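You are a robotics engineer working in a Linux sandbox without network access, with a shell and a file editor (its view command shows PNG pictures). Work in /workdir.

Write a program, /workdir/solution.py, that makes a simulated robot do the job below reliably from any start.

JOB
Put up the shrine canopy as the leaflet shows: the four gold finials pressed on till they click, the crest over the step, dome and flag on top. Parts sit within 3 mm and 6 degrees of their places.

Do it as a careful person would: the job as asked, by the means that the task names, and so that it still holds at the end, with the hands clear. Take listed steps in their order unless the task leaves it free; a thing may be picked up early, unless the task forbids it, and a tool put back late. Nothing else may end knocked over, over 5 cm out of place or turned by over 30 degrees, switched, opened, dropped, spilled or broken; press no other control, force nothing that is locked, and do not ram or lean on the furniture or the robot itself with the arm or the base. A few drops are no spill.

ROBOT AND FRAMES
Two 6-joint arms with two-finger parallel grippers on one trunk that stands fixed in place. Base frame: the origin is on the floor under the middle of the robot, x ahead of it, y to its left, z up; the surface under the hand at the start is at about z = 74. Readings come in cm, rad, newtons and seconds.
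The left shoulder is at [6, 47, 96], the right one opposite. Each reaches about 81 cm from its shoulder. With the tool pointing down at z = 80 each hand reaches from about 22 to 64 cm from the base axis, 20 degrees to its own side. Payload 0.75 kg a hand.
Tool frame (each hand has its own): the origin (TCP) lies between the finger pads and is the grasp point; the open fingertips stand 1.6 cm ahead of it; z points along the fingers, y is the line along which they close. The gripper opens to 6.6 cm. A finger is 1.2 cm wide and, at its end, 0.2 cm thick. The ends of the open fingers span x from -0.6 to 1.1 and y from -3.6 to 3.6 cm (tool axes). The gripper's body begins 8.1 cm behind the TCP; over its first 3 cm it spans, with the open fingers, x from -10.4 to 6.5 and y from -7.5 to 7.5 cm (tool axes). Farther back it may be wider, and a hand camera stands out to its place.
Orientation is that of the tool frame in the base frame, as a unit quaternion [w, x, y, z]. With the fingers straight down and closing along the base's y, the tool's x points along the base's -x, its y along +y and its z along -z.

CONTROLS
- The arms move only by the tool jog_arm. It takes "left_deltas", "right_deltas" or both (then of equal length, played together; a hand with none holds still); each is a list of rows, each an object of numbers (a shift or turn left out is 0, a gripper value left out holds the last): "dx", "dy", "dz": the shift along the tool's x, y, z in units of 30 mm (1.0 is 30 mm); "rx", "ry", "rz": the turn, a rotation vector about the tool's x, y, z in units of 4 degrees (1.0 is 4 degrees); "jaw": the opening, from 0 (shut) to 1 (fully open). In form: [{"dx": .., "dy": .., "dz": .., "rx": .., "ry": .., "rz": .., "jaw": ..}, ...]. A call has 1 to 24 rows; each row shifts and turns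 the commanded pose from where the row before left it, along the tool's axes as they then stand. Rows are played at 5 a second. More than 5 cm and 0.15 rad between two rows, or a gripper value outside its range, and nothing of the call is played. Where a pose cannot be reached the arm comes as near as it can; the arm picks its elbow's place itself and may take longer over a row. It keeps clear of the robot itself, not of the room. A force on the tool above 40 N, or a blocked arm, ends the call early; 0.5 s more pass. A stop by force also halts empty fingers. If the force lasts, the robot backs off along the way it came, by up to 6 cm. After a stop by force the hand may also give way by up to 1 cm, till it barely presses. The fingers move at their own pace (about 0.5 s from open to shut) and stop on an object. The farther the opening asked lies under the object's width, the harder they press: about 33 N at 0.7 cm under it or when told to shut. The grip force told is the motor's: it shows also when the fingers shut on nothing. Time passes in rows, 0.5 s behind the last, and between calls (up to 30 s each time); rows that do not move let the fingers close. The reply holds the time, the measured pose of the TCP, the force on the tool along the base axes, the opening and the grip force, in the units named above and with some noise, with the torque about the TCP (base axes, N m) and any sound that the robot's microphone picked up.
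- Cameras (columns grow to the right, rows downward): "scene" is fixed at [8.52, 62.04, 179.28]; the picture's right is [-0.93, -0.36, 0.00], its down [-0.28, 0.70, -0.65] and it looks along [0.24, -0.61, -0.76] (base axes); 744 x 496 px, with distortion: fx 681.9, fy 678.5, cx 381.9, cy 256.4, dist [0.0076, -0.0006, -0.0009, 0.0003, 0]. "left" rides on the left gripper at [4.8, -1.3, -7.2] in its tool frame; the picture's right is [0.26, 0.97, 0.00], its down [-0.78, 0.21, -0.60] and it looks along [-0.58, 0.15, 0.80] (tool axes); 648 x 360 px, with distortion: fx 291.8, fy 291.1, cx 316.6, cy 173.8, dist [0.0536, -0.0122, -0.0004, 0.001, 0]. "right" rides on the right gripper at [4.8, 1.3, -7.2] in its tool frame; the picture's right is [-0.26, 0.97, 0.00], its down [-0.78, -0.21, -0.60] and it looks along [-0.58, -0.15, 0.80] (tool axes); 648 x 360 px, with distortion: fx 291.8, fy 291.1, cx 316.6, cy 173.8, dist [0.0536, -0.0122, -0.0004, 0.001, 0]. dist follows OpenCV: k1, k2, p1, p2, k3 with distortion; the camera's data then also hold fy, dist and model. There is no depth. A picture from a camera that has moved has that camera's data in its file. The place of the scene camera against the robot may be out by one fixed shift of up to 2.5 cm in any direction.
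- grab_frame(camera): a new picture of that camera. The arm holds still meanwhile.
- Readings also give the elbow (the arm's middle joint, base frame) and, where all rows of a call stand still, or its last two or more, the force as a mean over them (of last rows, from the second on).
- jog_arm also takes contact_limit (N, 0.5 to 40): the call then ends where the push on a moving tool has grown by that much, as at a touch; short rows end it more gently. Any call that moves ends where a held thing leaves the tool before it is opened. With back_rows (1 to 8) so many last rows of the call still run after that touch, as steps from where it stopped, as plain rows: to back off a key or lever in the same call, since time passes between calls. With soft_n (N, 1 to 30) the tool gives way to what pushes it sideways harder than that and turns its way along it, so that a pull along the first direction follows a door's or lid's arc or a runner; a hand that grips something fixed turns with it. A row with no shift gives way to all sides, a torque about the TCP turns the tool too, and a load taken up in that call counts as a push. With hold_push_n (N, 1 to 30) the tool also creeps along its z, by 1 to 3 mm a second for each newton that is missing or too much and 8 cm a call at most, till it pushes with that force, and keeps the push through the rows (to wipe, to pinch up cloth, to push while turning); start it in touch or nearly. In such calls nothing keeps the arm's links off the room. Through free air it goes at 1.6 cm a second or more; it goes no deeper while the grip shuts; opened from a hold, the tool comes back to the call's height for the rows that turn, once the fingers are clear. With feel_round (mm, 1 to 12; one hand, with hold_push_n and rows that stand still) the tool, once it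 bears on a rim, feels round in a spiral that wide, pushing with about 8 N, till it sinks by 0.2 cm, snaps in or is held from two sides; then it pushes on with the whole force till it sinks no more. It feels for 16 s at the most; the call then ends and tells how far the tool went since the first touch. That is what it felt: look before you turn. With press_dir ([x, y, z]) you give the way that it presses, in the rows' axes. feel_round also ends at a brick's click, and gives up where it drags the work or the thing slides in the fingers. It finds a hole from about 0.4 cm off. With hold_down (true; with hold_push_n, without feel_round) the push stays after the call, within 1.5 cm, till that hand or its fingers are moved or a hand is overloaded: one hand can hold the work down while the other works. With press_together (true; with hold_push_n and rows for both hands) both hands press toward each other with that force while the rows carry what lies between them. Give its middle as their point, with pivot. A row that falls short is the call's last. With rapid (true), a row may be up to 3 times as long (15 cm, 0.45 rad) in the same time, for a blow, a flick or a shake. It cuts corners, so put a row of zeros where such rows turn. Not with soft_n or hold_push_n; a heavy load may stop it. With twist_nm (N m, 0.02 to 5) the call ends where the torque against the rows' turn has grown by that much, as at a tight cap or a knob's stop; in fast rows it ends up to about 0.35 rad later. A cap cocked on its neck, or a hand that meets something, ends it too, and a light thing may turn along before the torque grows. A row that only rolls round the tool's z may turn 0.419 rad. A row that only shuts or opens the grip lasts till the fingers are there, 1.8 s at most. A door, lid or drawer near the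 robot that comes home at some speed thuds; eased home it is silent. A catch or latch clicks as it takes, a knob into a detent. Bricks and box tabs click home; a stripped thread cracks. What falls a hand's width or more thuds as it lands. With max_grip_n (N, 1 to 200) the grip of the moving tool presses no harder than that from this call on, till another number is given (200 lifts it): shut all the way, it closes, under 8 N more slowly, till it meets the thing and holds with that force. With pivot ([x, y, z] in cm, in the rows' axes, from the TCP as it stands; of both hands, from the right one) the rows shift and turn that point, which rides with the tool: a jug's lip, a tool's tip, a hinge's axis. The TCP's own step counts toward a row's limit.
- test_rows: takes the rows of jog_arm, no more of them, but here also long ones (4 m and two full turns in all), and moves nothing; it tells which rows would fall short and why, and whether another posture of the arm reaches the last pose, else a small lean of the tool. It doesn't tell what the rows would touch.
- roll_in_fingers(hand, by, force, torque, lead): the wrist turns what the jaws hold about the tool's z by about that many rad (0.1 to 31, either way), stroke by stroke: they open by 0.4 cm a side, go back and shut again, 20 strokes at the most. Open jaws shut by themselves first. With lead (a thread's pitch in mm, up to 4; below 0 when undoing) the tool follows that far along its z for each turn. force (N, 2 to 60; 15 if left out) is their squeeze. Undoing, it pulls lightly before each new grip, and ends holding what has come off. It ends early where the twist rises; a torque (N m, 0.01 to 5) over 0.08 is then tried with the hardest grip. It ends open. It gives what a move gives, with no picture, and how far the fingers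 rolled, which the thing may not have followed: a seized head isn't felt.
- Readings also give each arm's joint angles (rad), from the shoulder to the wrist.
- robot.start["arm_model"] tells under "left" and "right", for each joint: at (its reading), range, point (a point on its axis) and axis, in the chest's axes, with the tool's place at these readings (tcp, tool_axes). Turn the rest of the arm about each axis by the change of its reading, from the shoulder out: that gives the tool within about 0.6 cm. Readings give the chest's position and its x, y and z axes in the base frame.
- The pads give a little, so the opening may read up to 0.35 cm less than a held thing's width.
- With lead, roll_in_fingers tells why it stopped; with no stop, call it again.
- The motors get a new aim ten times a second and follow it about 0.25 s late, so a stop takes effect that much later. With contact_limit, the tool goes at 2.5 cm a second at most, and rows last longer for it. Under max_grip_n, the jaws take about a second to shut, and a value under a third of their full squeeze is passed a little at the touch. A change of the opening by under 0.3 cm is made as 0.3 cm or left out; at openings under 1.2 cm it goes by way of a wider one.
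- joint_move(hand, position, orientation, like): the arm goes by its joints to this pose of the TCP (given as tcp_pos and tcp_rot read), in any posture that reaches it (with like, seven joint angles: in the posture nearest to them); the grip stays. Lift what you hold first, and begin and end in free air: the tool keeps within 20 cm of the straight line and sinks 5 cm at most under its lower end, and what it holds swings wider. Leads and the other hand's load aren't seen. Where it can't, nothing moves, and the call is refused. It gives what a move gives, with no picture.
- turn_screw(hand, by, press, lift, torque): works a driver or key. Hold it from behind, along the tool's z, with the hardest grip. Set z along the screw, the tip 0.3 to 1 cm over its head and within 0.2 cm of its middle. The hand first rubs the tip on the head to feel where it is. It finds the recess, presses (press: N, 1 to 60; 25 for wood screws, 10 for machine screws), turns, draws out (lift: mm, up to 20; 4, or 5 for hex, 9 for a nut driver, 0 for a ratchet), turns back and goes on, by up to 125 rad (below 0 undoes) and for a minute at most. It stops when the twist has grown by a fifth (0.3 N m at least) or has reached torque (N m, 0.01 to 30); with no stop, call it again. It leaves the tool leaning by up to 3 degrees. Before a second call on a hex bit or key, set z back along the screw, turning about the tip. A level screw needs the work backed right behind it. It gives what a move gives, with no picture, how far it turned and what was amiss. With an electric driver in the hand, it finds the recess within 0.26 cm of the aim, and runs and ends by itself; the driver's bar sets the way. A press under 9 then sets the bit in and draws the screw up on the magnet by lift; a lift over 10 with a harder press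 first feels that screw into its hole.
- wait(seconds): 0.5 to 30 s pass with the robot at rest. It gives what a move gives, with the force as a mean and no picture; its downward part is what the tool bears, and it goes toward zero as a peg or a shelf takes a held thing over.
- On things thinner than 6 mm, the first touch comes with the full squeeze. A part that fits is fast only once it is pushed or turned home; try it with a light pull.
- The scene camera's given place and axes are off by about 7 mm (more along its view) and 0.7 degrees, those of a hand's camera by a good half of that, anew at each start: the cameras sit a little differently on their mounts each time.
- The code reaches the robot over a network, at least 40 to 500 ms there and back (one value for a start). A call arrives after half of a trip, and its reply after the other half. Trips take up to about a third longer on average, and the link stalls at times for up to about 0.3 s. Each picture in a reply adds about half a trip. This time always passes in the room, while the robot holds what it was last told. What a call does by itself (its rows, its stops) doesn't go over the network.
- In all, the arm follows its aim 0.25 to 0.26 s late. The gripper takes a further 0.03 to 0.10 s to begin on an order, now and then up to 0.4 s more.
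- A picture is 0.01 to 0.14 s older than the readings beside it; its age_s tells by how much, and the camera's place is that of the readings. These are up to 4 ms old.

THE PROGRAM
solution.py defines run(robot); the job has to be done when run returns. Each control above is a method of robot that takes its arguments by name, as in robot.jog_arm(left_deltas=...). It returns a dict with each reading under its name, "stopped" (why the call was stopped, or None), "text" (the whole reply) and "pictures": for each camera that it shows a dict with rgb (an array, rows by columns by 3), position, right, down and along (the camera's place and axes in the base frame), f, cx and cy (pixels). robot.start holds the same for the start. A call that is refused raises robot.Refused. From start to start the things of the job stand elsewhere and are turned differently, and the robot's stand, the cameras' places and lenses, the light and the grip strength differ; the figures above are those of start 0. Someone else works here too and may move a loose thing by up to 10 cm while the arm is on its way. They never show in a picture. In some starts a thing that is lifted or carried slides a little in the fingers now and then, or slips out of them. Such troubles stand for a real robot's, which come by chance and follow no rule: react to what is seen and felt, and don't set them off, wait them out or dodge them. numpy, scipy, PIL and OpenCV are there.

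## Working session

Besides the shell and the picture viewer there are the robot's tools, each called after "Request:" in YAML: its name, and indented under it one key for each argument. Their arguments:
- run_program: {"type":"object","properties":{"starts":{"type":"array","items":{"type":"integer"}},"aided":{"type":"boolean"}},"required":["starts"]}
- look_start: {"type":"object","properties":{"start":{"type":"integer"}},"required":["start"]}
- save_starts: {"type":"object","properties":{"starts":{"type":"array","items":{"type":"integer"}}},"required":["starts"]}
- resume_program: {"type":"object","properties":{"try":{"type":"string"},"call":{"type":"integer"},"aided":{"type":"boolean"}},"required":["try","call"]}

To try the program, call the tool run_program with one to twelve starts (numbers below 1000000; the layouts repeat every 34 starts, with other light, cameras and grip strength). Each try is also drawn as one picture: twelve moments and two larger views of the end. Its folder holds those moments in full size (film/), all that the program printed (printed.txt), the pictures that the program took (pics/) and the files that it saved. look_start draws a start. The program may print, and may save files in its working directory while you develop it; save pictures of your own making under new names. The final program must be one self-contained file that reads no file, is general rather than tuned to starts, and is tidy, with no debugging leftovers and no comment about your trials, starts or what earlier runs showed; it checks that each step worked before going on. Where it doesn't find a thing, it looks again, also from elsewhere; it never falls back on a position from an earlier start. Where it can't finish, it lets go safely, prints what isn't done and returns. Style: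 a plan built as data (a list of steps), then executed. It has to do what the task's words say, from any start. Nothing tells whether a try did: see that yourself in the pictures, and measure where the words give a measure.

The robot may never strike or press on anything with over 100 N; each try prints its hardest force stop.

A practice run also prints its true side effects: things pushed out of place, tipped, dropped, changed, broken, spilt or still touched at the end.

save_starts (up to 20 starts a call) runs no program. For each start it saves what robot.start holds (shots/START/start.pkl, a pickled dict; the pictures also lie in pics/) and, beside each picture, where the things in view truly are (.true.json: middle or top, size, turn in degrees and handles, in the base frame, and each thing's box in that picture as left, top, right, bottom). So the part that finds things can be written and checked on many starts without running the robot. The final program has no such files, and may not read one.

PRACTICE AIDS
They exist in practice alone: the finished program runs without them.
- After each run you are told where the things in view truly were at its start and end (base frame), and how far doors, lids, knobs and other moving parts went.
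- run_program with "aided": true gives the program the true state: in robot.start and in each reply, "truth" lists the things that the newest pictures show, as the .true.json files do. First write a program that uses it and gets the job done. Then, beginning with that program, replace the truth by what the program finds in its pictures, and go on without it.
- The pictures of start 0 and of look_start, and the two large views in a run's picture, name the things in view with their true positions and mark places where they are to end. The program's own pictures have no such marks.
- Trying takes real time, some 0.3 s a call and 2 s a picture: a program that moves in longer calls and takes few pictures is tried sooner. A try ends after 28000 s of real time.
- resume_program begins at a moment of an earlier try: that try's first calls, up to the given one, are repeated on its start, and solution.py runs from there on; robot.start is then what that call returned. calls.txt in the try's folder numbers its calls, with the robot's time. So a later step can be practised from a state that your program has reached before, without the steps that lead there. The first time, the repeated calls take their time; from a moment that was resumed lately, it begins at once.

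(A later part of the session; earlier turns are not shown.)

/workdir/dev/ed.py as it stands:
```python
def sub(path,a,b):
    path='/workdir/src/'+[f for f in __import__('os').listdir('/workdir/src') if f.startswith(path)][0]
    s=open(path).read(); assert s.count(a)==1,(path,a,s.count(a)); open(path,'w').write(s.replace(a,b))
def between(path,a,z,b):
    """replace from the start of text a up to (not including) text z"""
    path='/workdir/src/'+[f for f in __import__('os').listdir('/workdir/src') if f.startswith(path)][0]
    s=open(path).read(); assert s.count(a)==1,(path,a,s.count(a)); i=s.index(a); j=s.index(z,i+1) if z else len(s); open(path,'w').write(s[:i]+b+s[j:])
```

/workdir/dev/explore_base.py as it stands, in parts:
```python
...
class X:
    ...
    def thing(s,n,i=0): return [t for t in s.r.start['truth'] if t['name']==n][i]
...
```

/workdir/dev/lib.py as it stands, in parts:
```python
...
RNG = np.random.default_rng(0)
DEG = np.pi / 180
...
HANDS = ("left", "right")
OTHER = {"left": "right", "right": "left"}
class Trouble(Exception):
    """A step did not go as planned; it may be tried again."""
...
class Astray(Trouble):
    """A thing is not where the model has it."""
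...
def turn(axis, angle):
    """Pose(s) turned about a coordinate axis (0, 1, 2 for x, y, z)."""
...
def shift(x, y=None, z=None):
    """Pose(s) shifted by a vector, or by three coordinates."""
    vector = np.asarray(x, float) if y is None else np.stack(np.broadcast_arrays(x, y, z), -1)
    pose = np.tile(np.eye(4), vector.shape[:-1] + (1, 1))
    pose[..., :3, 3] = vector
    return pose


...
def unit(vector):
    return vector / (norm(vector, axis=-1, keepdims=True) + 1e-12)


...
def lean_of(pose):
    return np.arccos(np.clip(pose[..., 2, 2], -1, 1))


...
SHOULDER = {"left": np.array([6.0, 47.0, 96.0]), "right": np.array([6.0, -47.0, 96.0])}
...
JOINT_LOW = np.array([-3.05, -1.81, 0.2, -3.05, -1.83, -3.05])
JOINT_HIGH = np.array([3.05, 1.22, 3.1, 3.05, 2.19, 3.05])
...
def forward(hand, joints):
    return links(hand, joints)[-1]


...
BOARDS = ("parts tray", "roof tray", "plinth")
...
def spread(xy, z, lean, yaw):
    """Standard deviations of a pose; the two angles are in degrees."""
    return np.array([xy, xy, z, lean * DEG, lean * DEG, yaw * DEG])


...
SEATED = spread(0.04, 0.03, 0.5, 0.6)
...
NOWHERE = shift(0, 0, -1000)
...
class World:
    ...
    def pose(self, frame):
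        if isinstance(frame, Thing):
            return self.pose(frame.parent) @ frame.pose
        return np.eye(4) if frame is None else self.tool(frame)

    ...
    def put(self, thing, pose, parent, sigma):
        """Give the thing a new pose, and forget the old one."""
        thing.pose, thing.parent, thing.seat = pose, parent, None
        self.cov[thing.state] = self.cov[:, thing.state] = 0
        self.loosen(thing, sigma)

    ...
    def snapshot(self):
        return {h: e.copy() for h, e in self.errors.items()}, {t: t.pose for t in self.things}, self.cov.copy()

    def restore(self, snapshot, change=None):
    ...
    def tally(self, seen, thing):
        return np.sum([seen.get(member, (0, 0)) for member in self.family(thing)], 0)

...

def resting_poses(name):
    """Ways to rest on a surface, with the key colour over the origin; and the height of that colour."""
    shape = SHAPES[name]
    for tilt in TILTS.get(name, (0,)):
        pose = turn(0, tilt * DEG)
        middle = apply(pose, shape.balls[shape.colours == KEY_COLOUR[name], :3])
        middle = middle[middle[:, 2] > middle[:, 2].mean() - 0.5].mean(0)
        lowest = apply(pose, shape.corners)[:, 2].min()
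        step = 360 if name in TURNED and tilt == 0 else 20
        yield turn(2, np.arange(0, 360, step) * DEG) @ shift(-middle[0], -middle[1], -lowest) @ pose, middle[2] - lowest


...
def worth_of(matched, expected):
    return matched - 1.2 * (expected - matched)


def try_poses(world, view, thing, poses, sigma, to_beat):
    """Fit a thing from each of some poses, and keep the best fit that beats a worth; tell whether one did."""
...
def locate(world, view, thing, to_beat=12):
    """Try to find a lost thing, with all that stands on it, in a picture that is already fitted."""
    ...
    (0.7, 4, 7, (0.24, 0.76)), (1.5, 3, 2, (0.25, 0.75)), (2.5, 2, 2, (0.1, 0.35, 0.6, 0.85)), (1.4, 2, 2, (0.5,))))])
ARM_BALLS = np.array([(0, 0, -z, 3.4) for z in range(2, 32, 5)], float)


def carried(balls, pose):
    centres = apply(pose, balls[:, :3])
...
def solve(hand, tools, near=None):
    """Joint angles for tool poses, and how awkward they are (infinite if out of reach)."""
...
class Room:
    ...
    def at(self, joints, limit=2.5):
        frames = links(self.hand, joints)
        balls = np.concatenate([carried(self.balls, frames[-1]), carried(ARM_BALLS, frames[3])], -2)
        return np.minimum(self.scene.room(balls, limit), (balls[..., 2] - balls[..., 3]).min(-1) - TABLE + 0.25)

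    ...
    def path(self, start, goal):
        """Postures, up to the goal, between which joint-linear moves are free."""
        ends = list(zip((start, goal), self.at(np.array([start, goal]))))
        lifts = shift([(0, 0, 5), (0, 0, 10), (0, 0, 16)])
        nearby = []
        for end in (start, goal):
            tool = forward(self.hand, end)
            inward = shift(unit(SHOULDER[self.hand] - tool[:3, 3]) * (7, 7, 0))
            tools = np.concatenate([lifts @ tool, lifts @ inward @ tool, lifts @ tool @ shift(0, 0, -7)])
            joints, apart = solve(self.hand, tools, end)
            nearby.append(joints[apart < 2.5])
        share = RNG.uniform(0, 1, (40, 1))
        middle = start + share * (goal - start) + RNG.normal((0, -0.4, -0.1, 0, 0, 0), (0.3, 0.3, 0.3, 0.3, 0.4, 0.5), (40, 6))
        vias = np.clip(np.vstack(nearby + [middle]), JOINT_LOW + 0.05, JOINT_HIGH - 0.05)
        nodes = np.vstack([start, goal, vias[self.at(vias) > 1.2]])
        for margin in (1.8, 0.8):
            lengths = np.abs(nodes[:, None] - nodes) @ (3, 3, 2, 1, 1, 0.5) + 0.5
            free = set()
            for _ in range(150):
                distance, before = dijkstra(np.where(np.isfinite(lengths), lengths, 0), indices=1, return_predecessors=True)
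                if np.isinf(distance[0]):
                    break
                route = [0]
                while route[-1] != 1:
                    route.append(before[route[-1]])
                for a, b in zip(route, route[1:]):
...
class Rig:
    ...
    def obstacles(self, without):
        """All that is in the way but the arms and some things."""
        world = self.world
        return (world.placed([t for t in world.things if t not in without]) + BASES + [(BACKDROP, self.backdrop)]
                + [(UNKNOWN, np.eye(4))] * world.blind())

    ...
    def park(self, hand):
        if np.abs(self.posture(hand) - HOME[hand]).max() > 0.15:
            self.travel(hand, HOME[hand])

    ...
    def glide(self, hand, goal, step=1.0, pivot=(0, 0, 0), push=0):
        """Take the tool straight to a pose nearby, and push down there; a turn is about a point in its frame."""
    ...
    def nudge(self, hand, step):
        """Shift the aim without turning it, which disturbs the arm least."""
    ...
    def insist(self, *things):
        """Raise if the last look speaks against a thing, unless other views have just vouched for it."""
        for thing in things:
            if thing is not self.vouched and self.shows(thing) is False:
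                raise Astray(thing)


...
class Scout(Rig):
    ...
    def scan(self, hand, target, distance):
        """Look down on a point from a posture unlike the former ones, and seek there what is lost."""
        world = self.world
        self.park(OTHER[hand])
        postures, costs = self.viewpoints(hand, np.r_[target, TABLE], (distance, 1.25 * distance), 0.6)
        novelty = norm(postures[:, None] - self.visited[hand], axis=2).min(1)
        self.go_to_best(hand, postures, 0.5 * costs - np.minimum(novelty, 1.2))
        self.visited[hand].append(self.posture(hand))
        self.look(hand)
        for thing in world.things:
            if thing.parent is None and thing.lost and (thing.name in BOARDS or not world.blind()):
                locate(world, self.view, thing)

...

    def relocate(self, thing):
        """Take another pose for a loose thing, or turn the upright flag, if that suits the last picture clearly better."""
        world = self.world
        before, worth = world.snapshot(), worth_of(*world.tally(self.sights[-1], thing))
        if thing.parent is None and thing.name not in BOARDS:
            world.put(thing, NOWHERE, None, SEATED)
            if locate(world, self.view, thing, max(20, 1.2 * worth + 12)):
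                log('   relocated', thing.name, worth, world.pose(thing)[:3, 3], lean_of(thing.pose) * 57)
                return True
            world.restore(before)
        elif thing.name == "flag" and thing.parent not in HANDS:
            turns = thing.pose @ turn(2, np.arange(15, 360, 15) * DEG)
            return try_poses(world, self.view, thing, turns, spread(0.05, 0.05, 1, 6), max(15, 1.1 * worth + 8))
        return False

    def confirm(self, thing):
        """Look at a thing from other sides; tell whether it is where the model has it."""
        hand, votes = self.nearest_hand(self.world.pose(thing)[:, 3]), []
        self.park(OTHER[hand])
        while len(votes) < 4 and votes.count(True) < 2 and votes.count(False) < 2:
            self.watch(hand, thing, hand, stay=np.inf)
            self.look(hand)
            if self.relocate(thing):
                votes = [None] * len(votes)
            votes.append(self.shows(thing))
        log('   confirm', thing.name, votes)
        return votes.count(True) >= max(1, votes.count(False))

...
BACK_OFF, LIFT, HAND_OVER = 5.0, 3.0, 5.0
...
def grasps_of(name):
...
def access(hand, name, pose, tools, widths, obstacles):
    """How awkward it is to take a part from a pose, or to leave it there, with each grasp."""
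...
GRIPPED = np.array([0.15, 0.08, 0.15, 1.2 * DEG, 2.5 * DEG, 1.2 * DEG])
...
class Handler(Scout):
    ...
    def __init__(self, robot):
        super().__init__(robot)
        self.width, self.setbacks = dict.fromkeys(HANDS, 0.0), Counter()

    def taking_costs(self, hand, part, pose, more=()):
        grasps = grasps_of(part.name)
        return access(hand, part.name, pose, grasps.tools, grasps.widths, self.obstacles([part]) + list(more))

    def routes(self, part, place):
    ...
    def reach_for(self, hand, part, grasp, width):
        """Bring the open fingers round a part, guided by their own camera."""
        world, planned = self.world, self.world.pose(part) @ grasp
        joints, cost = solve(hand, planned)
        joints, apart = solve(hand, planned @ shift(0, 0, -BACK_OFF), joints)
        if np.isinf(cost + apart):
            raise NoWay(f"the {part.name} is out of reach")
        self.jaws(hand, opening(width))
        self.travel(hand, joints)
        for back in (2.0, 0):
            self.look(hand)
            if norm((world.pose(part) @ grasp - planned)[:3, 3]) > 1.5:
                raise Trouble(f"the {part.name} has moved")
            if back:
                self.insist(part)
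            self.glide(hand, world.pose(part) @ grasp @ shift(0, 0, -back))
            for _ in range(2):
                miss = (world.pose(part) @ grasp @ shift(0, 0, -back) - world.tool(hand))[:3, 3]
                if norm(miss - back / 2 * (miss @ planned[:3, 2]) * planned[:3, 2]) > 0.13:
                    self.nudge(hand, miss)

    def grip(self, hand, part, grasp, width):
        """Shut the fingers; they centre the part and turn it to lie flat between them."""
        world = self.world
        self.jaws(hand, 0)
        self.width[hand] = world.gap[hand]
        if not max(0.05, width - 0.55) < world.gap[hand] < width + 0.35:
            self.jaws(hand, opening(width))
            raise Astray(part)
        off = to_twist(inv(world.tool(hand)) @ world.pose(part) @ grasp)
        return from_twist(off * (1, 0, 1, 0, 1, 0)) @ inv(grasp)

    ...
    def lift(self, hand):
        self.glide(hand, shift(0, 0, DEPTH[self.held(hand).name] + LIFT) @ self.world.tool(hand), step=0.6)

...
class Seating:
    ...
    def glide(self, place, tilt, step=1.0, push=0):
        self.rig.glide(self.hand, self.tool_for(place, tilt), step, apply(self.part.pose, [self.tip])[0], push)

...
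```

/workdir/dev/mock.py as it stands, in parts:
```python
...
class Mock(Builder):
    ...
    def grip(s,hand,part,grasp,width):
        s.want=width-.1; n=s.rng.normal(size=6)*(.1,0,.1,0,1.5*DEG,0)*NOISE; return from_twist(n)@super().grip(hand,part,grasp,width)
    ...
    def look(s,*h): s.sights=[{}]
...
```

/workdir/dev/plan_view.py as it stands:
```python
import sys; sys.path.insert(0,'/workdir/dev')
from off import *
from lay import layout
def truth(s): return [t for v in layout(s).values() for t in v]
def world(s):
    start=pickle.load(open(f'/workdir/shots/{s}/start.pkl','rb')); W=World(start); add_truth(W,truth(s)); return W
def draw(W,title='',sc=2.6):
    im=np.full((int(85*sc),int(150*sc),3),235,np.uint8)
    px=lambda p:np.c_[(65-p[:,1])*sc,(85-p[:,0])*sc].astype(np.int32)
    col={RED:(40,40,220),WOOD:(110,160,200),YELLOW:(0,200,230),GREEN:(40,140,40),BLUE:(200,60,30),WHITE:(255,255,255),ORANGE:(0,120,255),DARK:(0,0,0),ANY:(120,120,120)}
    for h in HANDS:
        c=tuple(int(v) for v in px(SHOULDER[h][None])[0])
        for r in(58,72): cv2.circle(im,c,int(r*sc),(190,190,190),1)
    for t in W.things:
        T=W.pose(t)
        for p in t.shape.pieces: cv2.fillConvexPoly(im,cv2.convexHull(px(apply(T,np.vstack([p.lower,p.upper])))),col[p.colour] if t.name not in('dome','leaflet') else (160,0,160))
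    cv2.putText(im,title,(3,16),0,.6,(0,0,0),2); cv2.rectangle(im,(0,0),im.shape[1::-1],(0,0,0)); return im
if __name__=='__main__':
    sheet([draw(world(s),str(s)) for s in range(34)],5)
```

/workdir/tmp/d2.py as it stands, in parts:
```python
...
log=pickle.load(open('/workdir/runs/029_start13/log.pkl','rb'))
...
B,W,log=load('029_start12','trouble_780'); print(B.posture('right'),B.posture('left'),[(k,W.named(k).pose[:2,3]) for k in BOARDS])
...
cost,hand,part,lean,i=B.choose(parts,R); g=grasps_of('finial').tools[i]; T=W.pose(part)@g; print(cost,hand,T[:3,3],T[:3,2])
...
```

```bash
cd /workdir && cat dev/spy.py dev/sum.py dev/st.py dev/build.sh
```

```text
# ---- development harness (never part of the final program)
import pickle, time, os, traceback, sys
np.set_printoptions(precision=2, suppress=True, linewidth=200)
LOGF=[None]; SPY=[None]; STEPS=set()
def log(*a):
    if LOGF[0]: print('%4d'%(len(SPY[0].log)-1),*a,file=LOGF[0],flush=True)
class Spy:
    def __init__(s, robot):
        s.r = robot; s.start = robot.start; s.Refused = robot.Refused; s.log = [('start', {}, robot.start)]; s.last = robot.start; s.snaps=[]; s.truth=robot.start.get('truth')
    def __getattr__(s, name):
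        def call(**k):
            try: rep = getattr(s.r, name)(**k)
            except s.Refused as e:
                s.log.append((name, k, {'refused': str(e)})); log('REFUSED', name, e); raise
            slim = dict(rep); slim['pictures'] = {c: {a: b for a, b in p.items() if a != 'rgb'} for c, p in rep.get('pictures', {}).items()}
            s.log.append((name, k, slim)); s.truth=rep.get('truth')
            if 'clock' in rep:
                s.last = rep
                if tail(rep): log('TEXT', name, tail(rep)[:260])
            return rep
        return call
def tail(rep): return ' | '.join(l for l in rep['text'].split('\n') if not l.startswith(('left_', 'right_', 'chest', 'clock')) and 'joints allow' not in l and not l.startswith('stops so far') and ' mean' not in l[:40])
def seen(R,t): return ' '.join('%d/%d'%tuple(R.world.tally(s,t)) for s in R.sights)
def true_finial(R,part):
    p=R.world.pose(part)[:3,3]; T=SPY[0] and SPY[0].truth
    return [(t['centre'],t['tilt']) for t in T or [] if part.name in t['name'] and norm(np.array(t['centre'][:2])-p[:2])<3]
def true_near(goal):
    T=SPY[0] and SPY[0].truth
    return [(t['centre'],t['tilt']) for t in T or [] if 'finial' in t['name'] and norm(np.array(t['centre'][:2])-goal[:2,3])<4]
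def log_step(R,at):
    if at not in STEPS and SPY[0]:
        STEPS.add(at); W=R.world
        log('==',PLAN[at][0],'t',SPY[0].last.get('clock'),'cpu %.0f'%time.process_time())
        if at==1: log([(n,W.named(n).pose[:3,3],round(np.degrees(heading(W.named(n).pose[:,0])))) for n in KIT])
        if LOGF[0]: dump(R,'state_%d.pkl'%at)
def log_trouble(R):
    tb=traceback.extract_tb(sys.exc_info()[2]); log('!! TROUBLE',sys.exc_info()[1],'|',' '.join(f.name for f in tb[1:]))
    if LOGF[0]: dump(R,'trouble_%d.pkl'%(len(SPY[0].log)-1))
def dump(R,path):
    W=R.world; ix=lambda p:W.things.index(p) if isinstance(p,Thing) else p
    pickle.dump(dict(joints=W.joints,gap=W.gap,errors=W.errors,measured_at=W.measured_at,cov=W.cov.astype(np.float32),things=[(t.pose,ix(t.parent),t.seat) for t in W.things],
        rig={k:v for k,v in R.__dict__.items() if k in('aim','backdrop','visited','width','drawn','surveyed','tray_home','setbacks')}),open(path,'wb'))
def undump(R,path):
    d=pickle.load(open(path,'rb')); W=R.world
    for k in('joints','gap','errors','measured_at'): setattr(W,k,d[k])
    W.cov=d['cov'].astype(float)
    seats=[a[2] for _,_,a in PLAN if len(a)==3]
    for t,(p,par,seat) in zip(W.things,d['things']): t.pose,t.parent,t.seat=p,W.things[par] if isinstance(par,int) else par,None if seat is None else min(seats,key=lambda s:norm(s-seat))
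    R.__dict__.update(d['rig'])
_update=World.update
def _recorded(W,view):
    out=_update(W,view); r=SPY[0]
    if r: r.snaps.append(dict(call=len(r.log)-1,hand=view.hand,joints=dict(W.joints),gap=dict(W.gap),errors={h:e.copy() for h,e in W.errors.items()},measured_at=dict(W.measured_at),things=[(t.name,W.pose(t),out.get(t,(0,0))) for t in W.things]))
    return out
World.update=_recorded
_run=run
def run(robot):
    r=SPY[0]=Spy(robot); LOGF[0]=open('log.txt','w')
    try: _run(r)
    except Exception: traceback.print_exc(); log(traceback.format_exc())
    finally:
        log('END t',r.last.get('clock'),'cpu %.0f'%time.process_time()); pickle.dump(r.log,open('log.pkl','wb')); pickle.dump(r.snaps,open('snaps.pkl','wb'))
"""sum.py run: troubles and final truth check of each start of a run"""
import sys,glob,pickle,numpy as np,re
def check(T):
    g=lambda n:[t for t in T if t['name']==n]; p=g('canopy plinth')[0]; a=np.radians(p['yaw']); R=np.array([[np.cos(a),-np.sin(a)],[np.sin(a),np.cos(a)]])
    loc=lambda t:np.r_[R.T@(np.array(t['centre'][:2])-p['centre'][:2])-(0,.9),t['centre'][2]]
    C=[(x,y) for x in(-7.4,7.4) for y in(-5.9,5.9)]; bad=[]
    want=[('pillar',(x,y,83.2)) for x,y in C]+[('gold finial',(x,y,91.7)) for x,y in C]+[('back screen',(0,5.9,81.5)),('side railing',(7.4,0,78)),('side railing',(-7.4,0,78)),('canopy roof',(0,0,90.7)),('crest',(0,-6.8,91.6)),('dome',(0,0,94.3)),('saffron flag',(1.35,0,99.4))]
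    for n,w in want:
        ts=g(n)
        if not ts: bad.append(n+'?'); continue
        t=min(ts,key=lambda t:np.linalg.norm(loc(t)-w)); d=loc(t)-w
        if np.linalg.norm(d)>.27 or t['tilt']>3 or ('finial' in n and d[2]>.05): bad.append('%s%s'%(n.split()[-1],np.round(d,1)))
    f=g('saffron flag'); return bad,(f[0]['yaw']-p['yaw']) if f else None
for r in sorted(glob.glob('/workdir/runs/%s*'%sys.argv[1])):
    L=open(r+'/log.txt').read().split('\n'); step=''
    try:
        P=pickle.load(open(r+'/log.pkl','rb')); T=[rep['truth'] for _,_,rep in P if rep.get('truth')]
        res=check(T[-1]) if T else 'unaided'
    except Exception as e: res=repr(e)
    print('##',r.split('/')[-1],L[-2].strip()[:40],'bad,flagyaw',res)
    last=None
    for l in L:
        if '==' in l: step=l.split('==')[1].split(' t ')[0]
        if 'TROUBLE' in l or ('TEXT' in l and 'snap' not in l) or 'Error' in l:
            s=l.replace('!! TROUBLE ','').replace('fit bring ','')[:170]
            if s[5:]!=last: print('  ',s,'@'+step)
            last=s[5:]
"""load(run, file) -> a Builder in the state of a dump"""
import sys; sys.path.insert(0,'/workdir/dev')
from off import *
import lib
def load(run,f):
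    run=sorted(glob.glob('/workdir/runs/'+run+'*'))[0]; log=pickle.load(open(run+'/log.pkl','rb'))
    class R: start=log[0][2]
    B=Builder(R); undump(B,run+'/'+f+'.pkl'); return B,B.world,log
def truth_at(log,call,name):
    for n,k,rep in log[call::-1]:
        T=[t for t in rep.get('truth') or [] if name in t['name']]
        if T: return [(t['centre'],t['tilt'],t['yaw']) for t in T]
#!/bin/bash
# build.sh [extra files]: src + harness -> dev/lib.py and (with extras) solution.py
cd /workdir; cat src/*.py dev/spy.py > dev/lib.py
cat src/*.py dev/spy.py "$@" > solution.py
```

```bash
cd /workdir && grep -h "TEXT" runs/02[2-9]*/log.txt | sed 's/^ *[0-9]* //' | cut -c1-110 | sed 's/[0-9.]\+/N/g' | sort | uniq -c | sort -rn | head -30; grep -l "left the\|slipp" runs/*/log.txt; python3 dev/sum.py 029
```

```text
     68 TEXT jog_arm heard: snap
      2 TEXT jog_arm stopped in row N (right hand): the held thing left the tool; the commanded pose is now the measur
      1 TEXT joint_move stopped (left hand): the force on the tool passed its limit at N N (the readings are from aft
      1 TEXT joint_move heard: thud | stopped (right hand): the held thing left the tool; the commanded pose is now th
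      1 TEXT jog_arm stopped in row N (left hand): the held thing left the tool; the commanded pose is now the measure
      1 TEXT jog_arm stopped in row N (left hand): the force on the tool passed its limit at N N (the readings are fr
      1 TEXT jog_arm right hand out of reach, approached as far as the arm can: row N (row N: the arm would meet the o
      1 TEXT jog_arm right hand out of reach, approached as far as the arm can: row N (row N: the arm can't take that 
      1 TEXT jog_arm heard: thud
runs/025_start6/log.txt
runs/027_start10/log.txt
runs/027_start2/log.txt
runs/027_start7/log.txt
## 029_start11 1297 END t 1336.3 cpu 218 bad,flagyaw ([], -1.0)
   1015 the crest does not go in | run @ crest
   1250 the flag does not go in | run @ flag
## 029_start12 787 END t 966.4 cpu 154 bad,flagyaw (['finial[ -7.1   5.5 -14. ]', 'finial[ -7.1  -6.3 -14. ]', 'finial[-21.9   5.5 -14. ]', 'finial[-21.9  -6.3 -14. ]', 'crest[ 44.2  14.8 -14. ]', 'dome[ 29.6   7.1 -16.4]', 'flag[ 41.8  -2.5 -25. ]'], 124.0)
    183 the railing is not where it was | reach_screen draw_tray draw reach_for insist @ bring the screen within reach
    248 the screen is not where it was | fetch take pick reach_for insist @ back screen
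    382 the railing is not where it was | return_tray draw_tray draw reach_for insist @ put the tray back
    780 no free way for the right arm | fetch take pick reach_for travel path @ back right finial
## 029_start13 972 END t 1204.0 cpu 173 bad,flagyaw ([], -1.0)
    148 TEXT joint_move stopped (left hand): the force on the tool passed its limit at 40 N (the readings are from after the stop); the commanded pose is now the measured on @ back screen
    148 stopped (left hand): the force on the tool passed its limit at 40 N (the readings are from after the stop); the commanded pose is now the measured one | run approach @ back screen
## 029_start14 1077 END t 1433.2 cpu 194 bad,flagyaw (['railing[-14.8  -0.    0. ]'], 1.0)
   1013 the flag does not sit in its place | fit bring @ flag
## 029_start2 236 END t 411.8 cpu 119 bad,flagyaw (['pillar[-9.9 19.7 -0.8]', 'pillar[-9.9  7.9 -0.8]', 'pillar[-24.7  19.7  -0.8]', 'pillar[-24.7   7.9  -0.8]', 'finial[-10.5   5.2 -14. ]', 'finial[-10.5  -6.6 -14. ]', 'finial[-25.3   5.2 -14. ]', 'finial[-25.3  -6.6 -14. ]', 'screen[-25.2  16.1  -0.8]', 'railing[-27.4   6.4  -0.8]', 'railing[-12.6   6.4  -0.8]', 'roof[ 33.6  16.1 -13. ]', 'crest[ 38.    7.6 -14. ]', 'dome[ 25.1 -10.4 -17.8]', 'flag[ 56.6  10.4 -25. ]'], -1.0)
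    135 TEXT jog_arm stopped in row 8 (left hand): the force on the tool passed its limit at 40 N (the readings are from after the stop); the commanded pose is now the measu @ back screen
    135 stopped in row 8 (left hand): the force on the tool passed its limit at 40 N (the readings are from after the stop); the commanded pose is now the measured one | fet @ back screen
    140 the screen is not where it was | fetch take pick reach_for insist @ back screen
    234 no hand can reach the screen | fetch take pull_nearer @ back screen
## 029_start5 902 END t 1101.3 cpu 164 bad,flagyaw ([], 2.0)
## 029_start8 841 END t 1408.1 cpu 408 bad,flagyaw (['pillar[-4.9 19.1 -0.8]', 'pillar[-4.9  7.3 -0.8]', 'pillar[-19.7  19.1  -0.8]', 'pillar[-19.7   7.3  -0.8]', 'finial[ -7.1   4.7 -14. ]', 'finial[ -7.1  -7.1 -14. ]', 'finial[-21.9   4.7 -14. ]', 'finial[-21.9  -7.1 -14. ]', 'screen[-19.3  16.4  -0.8]', 'railing[-23.2   6.2  -0.8]', 'railing[-8.4  6.2 -0.8]', 'roof[ 33.4  15.5 -13. ]', 'crest?', 'dome[ 24.7   1.5 -16.4]', 'flag[ 55.   1. -25.]'], 66.0)
    193 the screen is not where it was | fetch take pick grip @ back screen
    312 the screen is nowhere to be seen | recover find @ back screen
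## 029_start9 1005 END t 1393.0 cpu 182 bad,flagyaw ([], 1.0)
    183 the screen is not where it was | fetch take pick reach_for insist @ back screen
```

```bash
cd /workdir && for r in 025_start6 027_start10 027_start2 027_start7; do echo "### $r"; grep -B3 -A8 "left the" runs/$r/log.txt | cut -c1-210 | head -24; done; grep -h -B2 -A3 thud runs/02*/log.txt | cut -c1-200
```

```text
### 025_start6
1013    seated [-0.   -0.04 -0.05 -0.54  0.38  0.05] 45/52 28/31 [([29.8, 0.1, 91.6], 0)]
1013 == dome t 1156.5 cpu 191
1013 dome right 46 cost 0.3 15.0 [ 0.23 -0.23  5.96]
1032 TEXT joint_move heard: thud | stopped (right hand): the held thing left the tool; the commanded pose is now the measured one
1032 !! TROUBLE stopped (right hand): the held thing left the tool; the commanded pose is now the measured one | fit bring run approach travel swing call
1048    confirm dome [True, True]
1048 dome right 16 cost 0.3 15.0 [-0.23 -0.23  5.96]
1070    tip [0.01 0.09 1.95] rot [ 0.32 -0.13 -0.26] [-5.9, -8.6, -2.7] 61/84 35/75 87/118 137/222
1073    tip [-0.01 -0.06  1.09] rot [-0.19  0.08  0.  ] [1.5, 2.5, 4.0] 55/78 34/74 105/148 136/199
1078    tip [-0.04  0.02 -0.38] rot [-0.58  0.39 -0.13] [1.8, 1.4, 5.2] 59/79 41/65 118/175 134/209
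1081    tip [-0.05  0.08 -1.11] rot [ 0.27 -0.13  0.39] [11.1, 16.9, 3.0] 57/79 31/50 122/192 131/198
1085    seated [-0.03 -0.05  0.07  0.8   0.35  0.04] 77/91 30/58 [([36.6, 0.3, 94.3], 0)]
1085 == flag t 1236.4 cpu 204
### 027_start10
 733       press  [ 0.1  -0.13 -0.76] [14.4, -16.0, 23.8] [([52.2, -5.9, 91.8], 6)]
 734       press  [ 0.08 -0.08 -0.75] [14.0, -16.4, 25.1] [([52.2, -5.9, 91.8], 6)]
 735       press  [ 0.08 -0.14 -0.76] [15.7, -17.0, 26.6] [([52.2, -5.9, 91.8], 6)]
 736 TEXT jog_arm stopped in row 4 (left hand): the held thing left the tool; the commanded pose is now the measured one
 736 !! TROUBLE stopped in row 4 (left hand): the held thing left the tool; the commanded pose is now the measured one | fit bring run press push relax play call
 852 !! TROUBLE the finial is nowhere to be seen | recover find
 858    relocated finial 2.6000000000000014 [52.6  -6.79 90.05] 16.590780146195712
 863    confirm finial [True, None, None, None]
 863 finial right 394 cost 3.9 30.0 [-0.34  0.09  1.96]
 881    tip [-0.13 -0.08  1.77] rot [ 0.95  5.19 -0.48] [1.8, 1.1, 3.6] 27/44 0/0 56/63 0/0
 884    tip [-0.03 -0.15  1.07] rot [ 0.05  0.46 -0.01] [12.0, 11.0, -1.6] 20/42 0/0 54/60 0/0
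 890    tip [-0.06 -0.01  0.37] rot [-0.66 -0.16 -0.56] [4.5, 3.9, 4.0] 23/41 0/0 38/46 0/0
 893    tip [ 0.06 -0.   -0.19] rot [-0.79 -0.91 -0.56] [2.3, 2.4, 5.3] 23/40 0/0 30/45 0/0
### 027_start2
1012    seated [ 0.07  0.03  0.04  0.02 -0.26  0.05] 70/79 32/50 [([41.7, 0.7, 94.3], 0)]
1012 == flag t 1327.3 cpu 137
1012 flag right 715 cost 7.8 105.0 [0.   1.35 0.59]
1048 TEXT jog_arm stopped in row 2 (right hand): the held thing left the tool; the commanded pose is now the measured one
1048 !! TROUBLE stopped in row 2 (right hand): the held thing left the tool; the commanded pose is now the measured one | fit bring fetch hand_over grip jaws call
1049 TEXT jog_arm heard: thud
1064    confirm flag [True, True]
1064    pull left inf [59.56 -9.31 74.05] [0.22 0.97 0.11] 2.0
1064 !! TROUBLE no hand can reach the flag | fit bring fetch take pull_nearer
1064    pull left inf [59.56 -9.31 74.05] [0.22 0.97 0.11] 2.0
1064 !! TROUBLE no hand can reach the flag | fit bring fetch take pull_nearer
1064    pull left inf [59.56 -9.31 74.05] [0.22 0.97 0.11] 2.0
1064 !! TROUBLE no hand can reach the flag | fit bring fetch take pull_nearer
### 027_start7
 746       press  [ 0.05 -0.01 -0.67] [-7.6, -6.3, 18.3] [([35.6, -26.7, 92.1], 19)]
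 747       press  [-0.11 -0.19 -1.13] [-5.3, -3.2, 19.1] [([35.9, -26.6, 92.1], 12)]
 748       press  [-0.1  -0.2  -1.16] [4.9, 2.0, 30.5] [([35.9, -26.5, 92.1], 11)]
 752 TEXT jog_arm stopped in row 2 (right hand): the held thing left the tool; the commanded pose is now the measured one
 752 !! TROUBLE stopped in row 2 (right hand): the held thing left the tool; the commanded pose is now the measured one | fit bring run press jaws call
 768    confirm finial [False, False]
 786    confirm finial [None, False, None, True]
 786 finial right 374 cost 1.6 0.0 [0.   0.   2.05]
 806    tip [0.19 0.05 2.03] rot [ 0.35 -0.09  0.54] [-4.1, -3.2, 0.1] 18/34 9/20 64/83 26/29
 809    tip [-0.01 -0.02  1.13] rot [ 0.04 -0.11  0.32] [1.8, 1.7, 4.5] 16/32 9/15 58/68 25/26
 815    tip [0.14 0.23 0.04] rot [-0.54 -1.36  0.24] [3.9, 1.5, 15.9] 18/34 7/11 55/65 26/27
 819    tip [0.1  0.09 1.04] rot [-0.04 -0.42  0.13] [-10.1, -5.2, -1.9] 16/27 7/16 51/66 29/29
 825    tip [ 0.07 -0.03 -0.21] rot [-0.3  -1.14  0.5 ] [2.9, 0.6, 4.8] 15/30 7/10 40/55 29/29
1013 == dome t 1156.5 cpu 191
1013 dome right 46 cost 0.3 15.0 [ 0.23 -0.23  5.96]
1032 TEXT joint_move heard: thud | stopped (right hand): the held thing left the tool; the commanded pose is now the measured one
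1032 !! TROUBLE stopped (right hand): the held thing left the tool; the commanded pose is now the measured one | fit bring run approach travel swing call
1048    confirm dome [True, True]
1048 dome right 16 cost 0.3 15.0 [-0.23 -0.23  5.96]
--
1048 TEXT jog_arm stopped in row 2 (right hand): the held thing left the tool; the commanded pose is now the measured one
1048 !! TROUBLE stopped in row 2 (right hand): the held thing left the tool; the commanded pose is now the measured one | fit bring fetch hand_over grip jaws call
1049 TEXT jog_arm heard: thud
1064    confirm flag [True, True]
1064    pull left inf [59.56 -9.31 74.05] [0.22 0.97 0.11] 2.0
1064 !! TROUBLE no hand can reach the flag | fit bring fetch take pull_nearer
```

```bash
cd /workdir && cat > tmp/e1.py <<'EOF'
import sys; sys.path.insert(0,'/workdir/dev')
from ed import *
between('80','        for back in (2.0, 0):\n','    def grip(self','''        for stages in ((BACK_OFF, 2.0), (0,)):
            self.look(hand)
            if norm((world.pose(part) @ grasp - planned)[:3, 3]) > 1.5:
                raise Trouble(f"the {part.name} has moved")
            if stages[0]:
                self.insist(part)
            for back in stages:
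                if not self.close_in(hand, world.pose(part) @ grasp, back):
                    raise Astray(part)

    def close_in(self, hand, goal, back):
        """Take the tool to a pose, or so far back from it; tell whether nothing held it off."""
        goal = goal @ shift(0, 0, -back)
        for move in range(3):
            miss = (inv(self.world.tool(hand)) @ goal)[:3, 3]
            off = norm(miss * (1, 1, 0 if back else 1))
            log('      close', back, move, miss, self.reply[hand + '_contact_force'])
            if move and abs(miss[2]) > 1.2:
                return False
            if off < (0.3 if back == BACK_OFF else 0.13) and abs(miss[2]) < 0.8:
                break
            if move:
                self.nudge(hand, goal[:3, 3] - self.world.tool(hand)[:3, 3])
            else:
                self.glide(hand, goal)
        return True

''')
sub('80','''        self.width, self.setbacks = dict.fromkeys(HANDS, 0.0), Counter()
''','''        self.width, self.setbacks = dict.fromkeys(HANDS, 0.0), Counter()
        self.failed = {hand: [] for hand in HANDS}
''')
sub('80','''        grasps = grasps_of(part.name)
        return access(hand, part.name, pose, grasps.tools, grasps.widths, self.obstacles([part]) + list(more))
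''','''        """What each grasp costs with a part at a pose; those like one that just failed cost more."""
        grasps = grasps_of(part.name)
        costs = access(hand, part.name, pose, grasps.tools, grasps.widths, self.obstacles([part]) + list(more))
        for tool in self.failed[hand]:
            costs += 4 * np.exp(-norm((pose @ grasps.tools - tool) * (1, 1, 1, 0.1), axis=(1, 2)) ** 2)
        return costs
''')
sub('80','''        self.park(OTHER[hand])
        self.reach_for(hand, part, lean @ grasp, width)
        world.put(part, self.grip(hand, part, lean @ grasp, width) @ lean, hand, GRIPPED)
        self.lift(hand)
''','''        self.park(OTHER[hand])
        self.failed[hand].append(world.pose(part) @ grasp)
        self.reach_for(hand, part, lean @ grasp, width)
        world.put(part, self.grip(hand, part, lean @ grasp, width) @ lean, hand, GRIPPED)
        self.lift(hand)
        self.failed[hand].clear()
''')
between('65','    def relocate(self','    def confirm(self','''    def relocate(self, thing):
        """Take another pose for a thing, or tilt or turn it in its hole, if that suits the last picture clearly better."""
        world = self.world
        before, worth = world.snapshot(), worth_of(*world.tally(self.sights[-1], thing))
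        if thing.parent is None and thing.name not in BOARDS:
            world.put(thing, NOWHERE, None, SEATED)
            if locate(world, self.view, thing, max(20, 1.2 * worth + 12)):
                log('   relocated', thing.name, worth, world.pose(thing)[:3, 3], lean_of(thing.pose) * 57)
                return True
            world.restore(before)
        elif isinstance(thing.parent, Thing) and thing.name in PLAY:
            poses, sigma = PLAY[thing.name]
            return try_poses(world, self.view, thing, thing.pose @ poses, sigma, max(15, 1.1 * worth + 8))
        return False

''')
sub('45','''

def resting_poses(name):''','''# How a part can be turned in its hole or slot, and how exact each such guess is.
PLAY = {"flag": (turn(2, np.arange(15, 360, 15) * DEG), spread(0.05, 0.05, 1, 6))}
PLAY["screen"] = PLAY["railing"] = (shift(0, 0, -0.7) @ turn(0, np.arange(-12, 13, 3) * DEG) @ shift(0, 0, 0.7),
                                    spread(0.15, 0.3, 2, 1))


def resting_poses(name):''')
between('50','        lifts = shift([(0, 0, 5)','        for margin in (1.8, 0.8)','''        lifts = shift([(0, 0, 5), (0, 0, 10), (0, 0, 16)])
        around = shift([step for step in product((-5, 0, 5), (-5, 0, 5), (1.5, 6)) if any(step[:2])])
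        nearby = []
        for end, room in ends:
            tool = forward(self.hand, end)
            inward = shift(unit(SHOULDER[self.hand] - tool[:3, 3]) * (7, 7, 0))
            tools = [lifts @ tool, lifts @ inward @ tool, lifts @ tool @ shift(0, 0, -7)] + [around @ tool] * (room < 2)
            joints, apart = solve(self.hand, np.concatenate(tools), end)
            nearby.append(joints[apart < 2.5])
        share = RNG.uniform(0, 1, (40, 1))
        middle = start + share * (goal - start) + RNG.normal((0, -0.4, -0.1, 0, 0, 0), (0.3, 0.3, 0.3, 0.3, 0.4, 0.5), (40, 6))
        vias = np.clip(np.vstack(nearby + [middle]), JOINT_LOW + 0.05, JOINT_HIGH - 0.05)
        vias = vias[vias[:, 2] > min(STRETCHED, start[2], goal[2]) - 0.02]
        nodes = np.vstack([start, goal, vias[self.at(vias) > 1.0]])
''')
sub('50','''ARM_BALLS = np.array([(0, 0, -z, 3.4) for z in range(2, 32, 5)], float)
''','''ARM_BALLS = np.array([(0, 0, -z, 3.4) for z in range(2, 32, 5)], float)
# With the elbow straighter than this, the joints' friction reads as a large force on the tool.
STRETCHED = 0.8
''')
sub('50','[around @ tool] * (room < 2)','[around @ tool] * int(room < 2)')
EOF
python3 tmp/e1.py && bash dev/build.sh && cat tmp/d2.py; sed -n 1,200p dev/mock.py | head -90
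```

```text
import sys; sys.path.insert(0,'/workdir/dev')
from st import *
for run,c in (('029_start2',133),('029_start8',184),('029_start13',139),('029_start9',183)):
    log,S,F=snaps(glob.glob('/workdir/runs/'+run)[0]); s=min(S,key=lambda s:abs(s['call']-c)); W,v=restore_snap(log,s,F)
    T=inv(W.named('screen').pose)@W.tool('left'); print(run,s['call'],'tool in screen',T[:3,3],'tip',apply(T,[(0,0,1.6)]),W.joints['left'],inverse('left',W.tool('left'))[1])
log=pickle.load(open('/workdir/runs/029_start13/log.pkl','rb'))
for i in (146,147,148): print(i,log[i][0],log[i][1].get('position'),np.array(log[i][1].get('like',0)),log[i][2].get('left_joint angles'))
B,W,log=load('029_start12','trouble_780'); print(B.posture('right'),B.posture('left'),[(k,W.named(k).pose[:2,3]) for k in BOARDS])
parts=[t for t in W.things if t.name=='finial']; R=B.routes(parts[0],Place(W.named('roof'),shift(7.4,5.9,ROOF_TOP),SYMMETRY['finial']))
cost,hand,part,lean,i=B.choose(parts,R); g=grasps_of('finial').tools[i]; T=W.pose(part)@g; print(cost,hand,T[:3,3],T[:3,2])
q=solve(hand,T@shift(0,0,-5),solve(hand,T)[0])[0]; room=B.room(hand); print(q,room.at(q),room.at(B.posture(hand)))
for k in range(5):
    t0=time.time()
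    try: print(len(room.path(B.posture(hand),q)),time.time()-t0)
    except NoWay: print('no',time.time()-t0)
for d in (shift(0,0,3),shift(0,0,5),shift(0,0,10),shift(0,0,16),shift(-5,0,5),shift(-5,-5,10)):
    j,a=solve(hand,d@forward(hand,q),q); print(d[:3,3],a,room.at(j),inverse(hand,d@forward(hand,q))[1])
for h in HANDS: print(h,min((B.taking_costs(h,p,W.pose(p))+R[h]).min() for p in parts))
"""mock.py starts...: plays the plan without physics or pictures"""
import sys; sys.path.insert(0,'/workdir/dev')
from plan_view import *
import lib
NOISE=float(os.environ.get('NOISE',1))
def lying_dome(W,s):
    d=[t for t in truth(s) if t['name']=='dome']
    if d and d[0]['tilt']>20:
        d=d[0]; poses,_=list(resting_poses('dome'))[1]
        W.put(W.named('dome'),shift(d['centre'][0],d['centre'][1],TABLE)@turn(2,d['yaw']*DEG)@poses[0],None,SEATED)
    f=[t for t in truth(s) if t['name']=='saffron flag']
    if W.named('flag').lost:
        c=f[0]['centre'] if f else (W.trays_x(),-60,0); W.put(W.named('flag'),shift(c[0],c[1],75.4),None,SEATED)
class Mock(Builder):
    def __init__(s,n):
        s.rng=np.random.default_rng(n); var,n=divmod(n,100)
        class R: start=pickle.load(open(f'/workdir/shots/{n}/start.pkl','rb'))
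        super().__init__(R); add_truth(s.world,truth(n)); lying_dome(s.world,n); s.surveyed=True; s.notes=[]; W=s.world
        f=W.named('flag')
        if var%2 and lean_of(f.pose)>1: c=shift(1.35,0,2.05); f.pose=f.pose@c@turn(2,np.pi)@inv(c)
        s.backdrop=shift(max(W.trays_x()+17,*(W.named(k).pose[0,3]+8 for k in('flag','dome'))),0,TABLE); s.moves=0
        for h in HANDS: W.joints[h]=HOME[h]; s.aim[h]=HOME[h]
    def call(s,*a,**k): pass
    def aims(s,hand,P): return [(p,p) for p in P]
    def swing(s,hand,aim): s.aim[hand]=s.world.joints[hand]=aim; s.moves+=1
    def play(s,hand,aims,pause=1): s.aim[hand]=s.world.joints[hand]=aims[-1]
    def relax(s,hand): pass
    def push_on(s,hand): return 0
    def jaws(s,hand,gap): s.world.gap[hand]=gap if gap else s.want
    def grip(s,hand,part,grasp,width):
        s.want=width-.1; n=s.rng.normal(size=6)*(.1,0,.1,0,1.5*DEG,0)*NOISE; return from_twist(n)@super().grip(hand,part,grasp,width)
    def press(s,hand,goal,pushes):
        s.glide(hand,goal); ok=bool(s.held(hand))!=bool(os.environ.get('SH')); s.snaps+=ok; return ok
    def look(s,*h): s.sights=[{}]
    def shows(s,t): return True
    def find(s,t): pass
    def watch(s,*a,**k):
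        if not os.environ.get('FAST'): super().watch(*a,**k)
    def pick(s,hand,part,lean,index): s.notes.append('%s%s%d'%(part.name[:2],hand[0].upper(),np.degrees(lean_of(grasps_of(part.name).tools[index]@DOWN)).round())); super().pick(hand,part,lean,index)
    def hand_over(s,*a):
        r=super().hand_over(*a); s.notes.append('>' if r else 'x'); return r
    def draw(s,b,*a): s.notes.append('DRAW-'+b.name[:2]); super().draw(b,*a)
    def set_down(s,*a): s.notes.append('DOWN'); super().set_down(*a)
if os.environ.get('V'): lib.log=lambda *a:any(k in str(a[0]) for k in os.environ['V'].split(',')) and print(*a)
if __name__=='__main__':
  for n in map(int,sys.argv[1:]):
    M=Mock(n); t0=time.process_time(); lib.Builder=lambda r:M; lib.print=lambda *a:(lambda t:t in M.notes or M.notes.append(t))('[%s]'%' '.join(a).replace('no grasp leads from the','nograsp').replace('to its place','')[:60])
    try: lib._run(None)
    except Exception: traceback.print_exc()
    print(n,'cpu %.0f'%(time.process_time()-t0),M.moves,' '.join(M.notes).replace('[The shrine canopy is up.]','OK')[:600],flush=True)
```

```bash
cd /workdir && sed -i '3,7d' tmp/d2.py && python3 tmp/d2.py; (FAST=1 OMP_NUM_THREADS=1 python3 dev/mock.py 12 3 7 14 20 26 > tmp/mA.txt 2>&1 &) ; FAST=1 OMP_NUM_THREADS=1 python3 dev/mock.py 2 8 21 29 33 10; cat tmp/mA.txt
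```

```text
[ 0.86  0.4   1.32 -0.16  1.22  0.68] [ 0.   -0.52  1.99 -0.    1.67 -0.  ] [('parts tray', array([54.94, 10.43])), ('roof tray', array([ 57.96, -48.16])), ('plinth', array([ 42.7 , -10.29]))]
7.942781891634096 right [43.52  9.5  77.68] [ 0.82  0.27 -0.5 ]
[ 1.24  0.98  1.22 -1.44  0.77  1.96] 0.80486661195755 2.5
no 1.2181494235992432
no 1.22568678855896
no 1.237354040145874
no 1.5231170654296875
no 1.3866734504699707
[0. 0. 3.] 0.20660002947193157 -0.4427749514579773 8.032000806521474
[0. 0. 5.] 0.34384064703418415 -0.6646530032157898 8.102769191785832
[ 0.  0. 10.] 0.6800337853576204 2.3325419425964355 7.946597659940927
[ 0.  0. 16.] 1.143546861816016 2.5 7.138753923890214
[-5.  0.  5.] 0.544255771844356 1.2737808227539062 9.501524099447572
[-5. -5. 10.] 0.9256712306296907 0.18388545513153076 14.169062068414881
left inf
right 7.942781891634096
2 cpu 70 92 flR90 DOWN DRAW-pl scL30 raL45 raL16 piL45 piL15 piL30 piL15 roR15 fiL45 fiL30 fiL15 fiL0 crR15 doR120 > flR105 > OK
8 cpu 13 95 flR90 DOWN doR0 DRAW-pl scL45 raL45 > raL16 piL45 piL15 piL30 piL15 roR15 fiL45 fiL30 fiL15 fiL0 crR0 doR15 flR105 > OK
21 cpu 14 87 DRAW-pl flR105 DOWN scL15 raL30 raL16 piL30 piL0 piL15 piL0 roR15 fiL30 fiL15 fiL0 fiL0 crR0 doR15 flR105 > OK
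29 cpu 9 92 DRAW-pl DRAW-pa scL45 raL45 > raL16 piL45 piL30 piL30 piL15 roR30 fiL45 fiL30 fiL30 fiL0 crR15 doR30 flR100 > OK
33 cpu 11 87 doL105 > DRAW-pl scL15 raL30 raL16 piL30 piL0 piL15 piL15 roR15 fiL30 fiL15 fiL0 fiL0 crR0 doR15 flR100 > OK
10 cpu 10 92 flR75 DOWN DRAW-pl DRAW-pa scL45 raL45 > raL16 piL45 piL30 piL30 piL0 roR30 fiL45 fiL30 fiL30 fiL0 crR15 doR30 flR105 > OK
12 cpu 66 106 doR0 DRAW-pl DRAW-pa DRAW-pa scL45 > DRAW-pa raR30 raL45 > piR45 piL45 piL30 > piL30 roR15 fiR30 fiR45 fiL45 fiL30 crR0 doR15 flR115 > OK
3 cpu 13 95 flR90 DOWN DRAW-pl scL60 raR16 raL45 piR45 piL45 piR60 piL30 roR0 fiR30 fiR30 fiL45 fiL30 crR0 doR0 flR115 > OK
7 cpu 13 103 doR0 DRAW-pl flR90 DOWN DRAW-pa scL60 > raR16 raL45 > piR30 piR45 piR60 piL30 roR0 fiR0 fiR15 fiR30 fiL30 crR0 doR0 flR125 > > OK
14 cpu 12 95 doR0 DRAW-pl scL45 raR30 raL30 piR45 piL30 piL45 piL15 roR0 fiR30 fiR45 fiL30 fiL15 crR0 doR0 flR115 > OK
20 cpu 11 91 DRAW-pl flR105 DOWN scL45 raL45 > raL8 piL45 piL15 piL30 piL15 roR15 fiL45 fiL30 fiL15 fiL0 crR0 doR15 flR105 > OK
26 cpu 11 84 DRAW-pl scL15 raL45 > raL16 piL45 piL15 piL30 piL15 roR15 fiL45 fiL30 fiL15 fiL0 crR0 doR15 flR100 > OK
```

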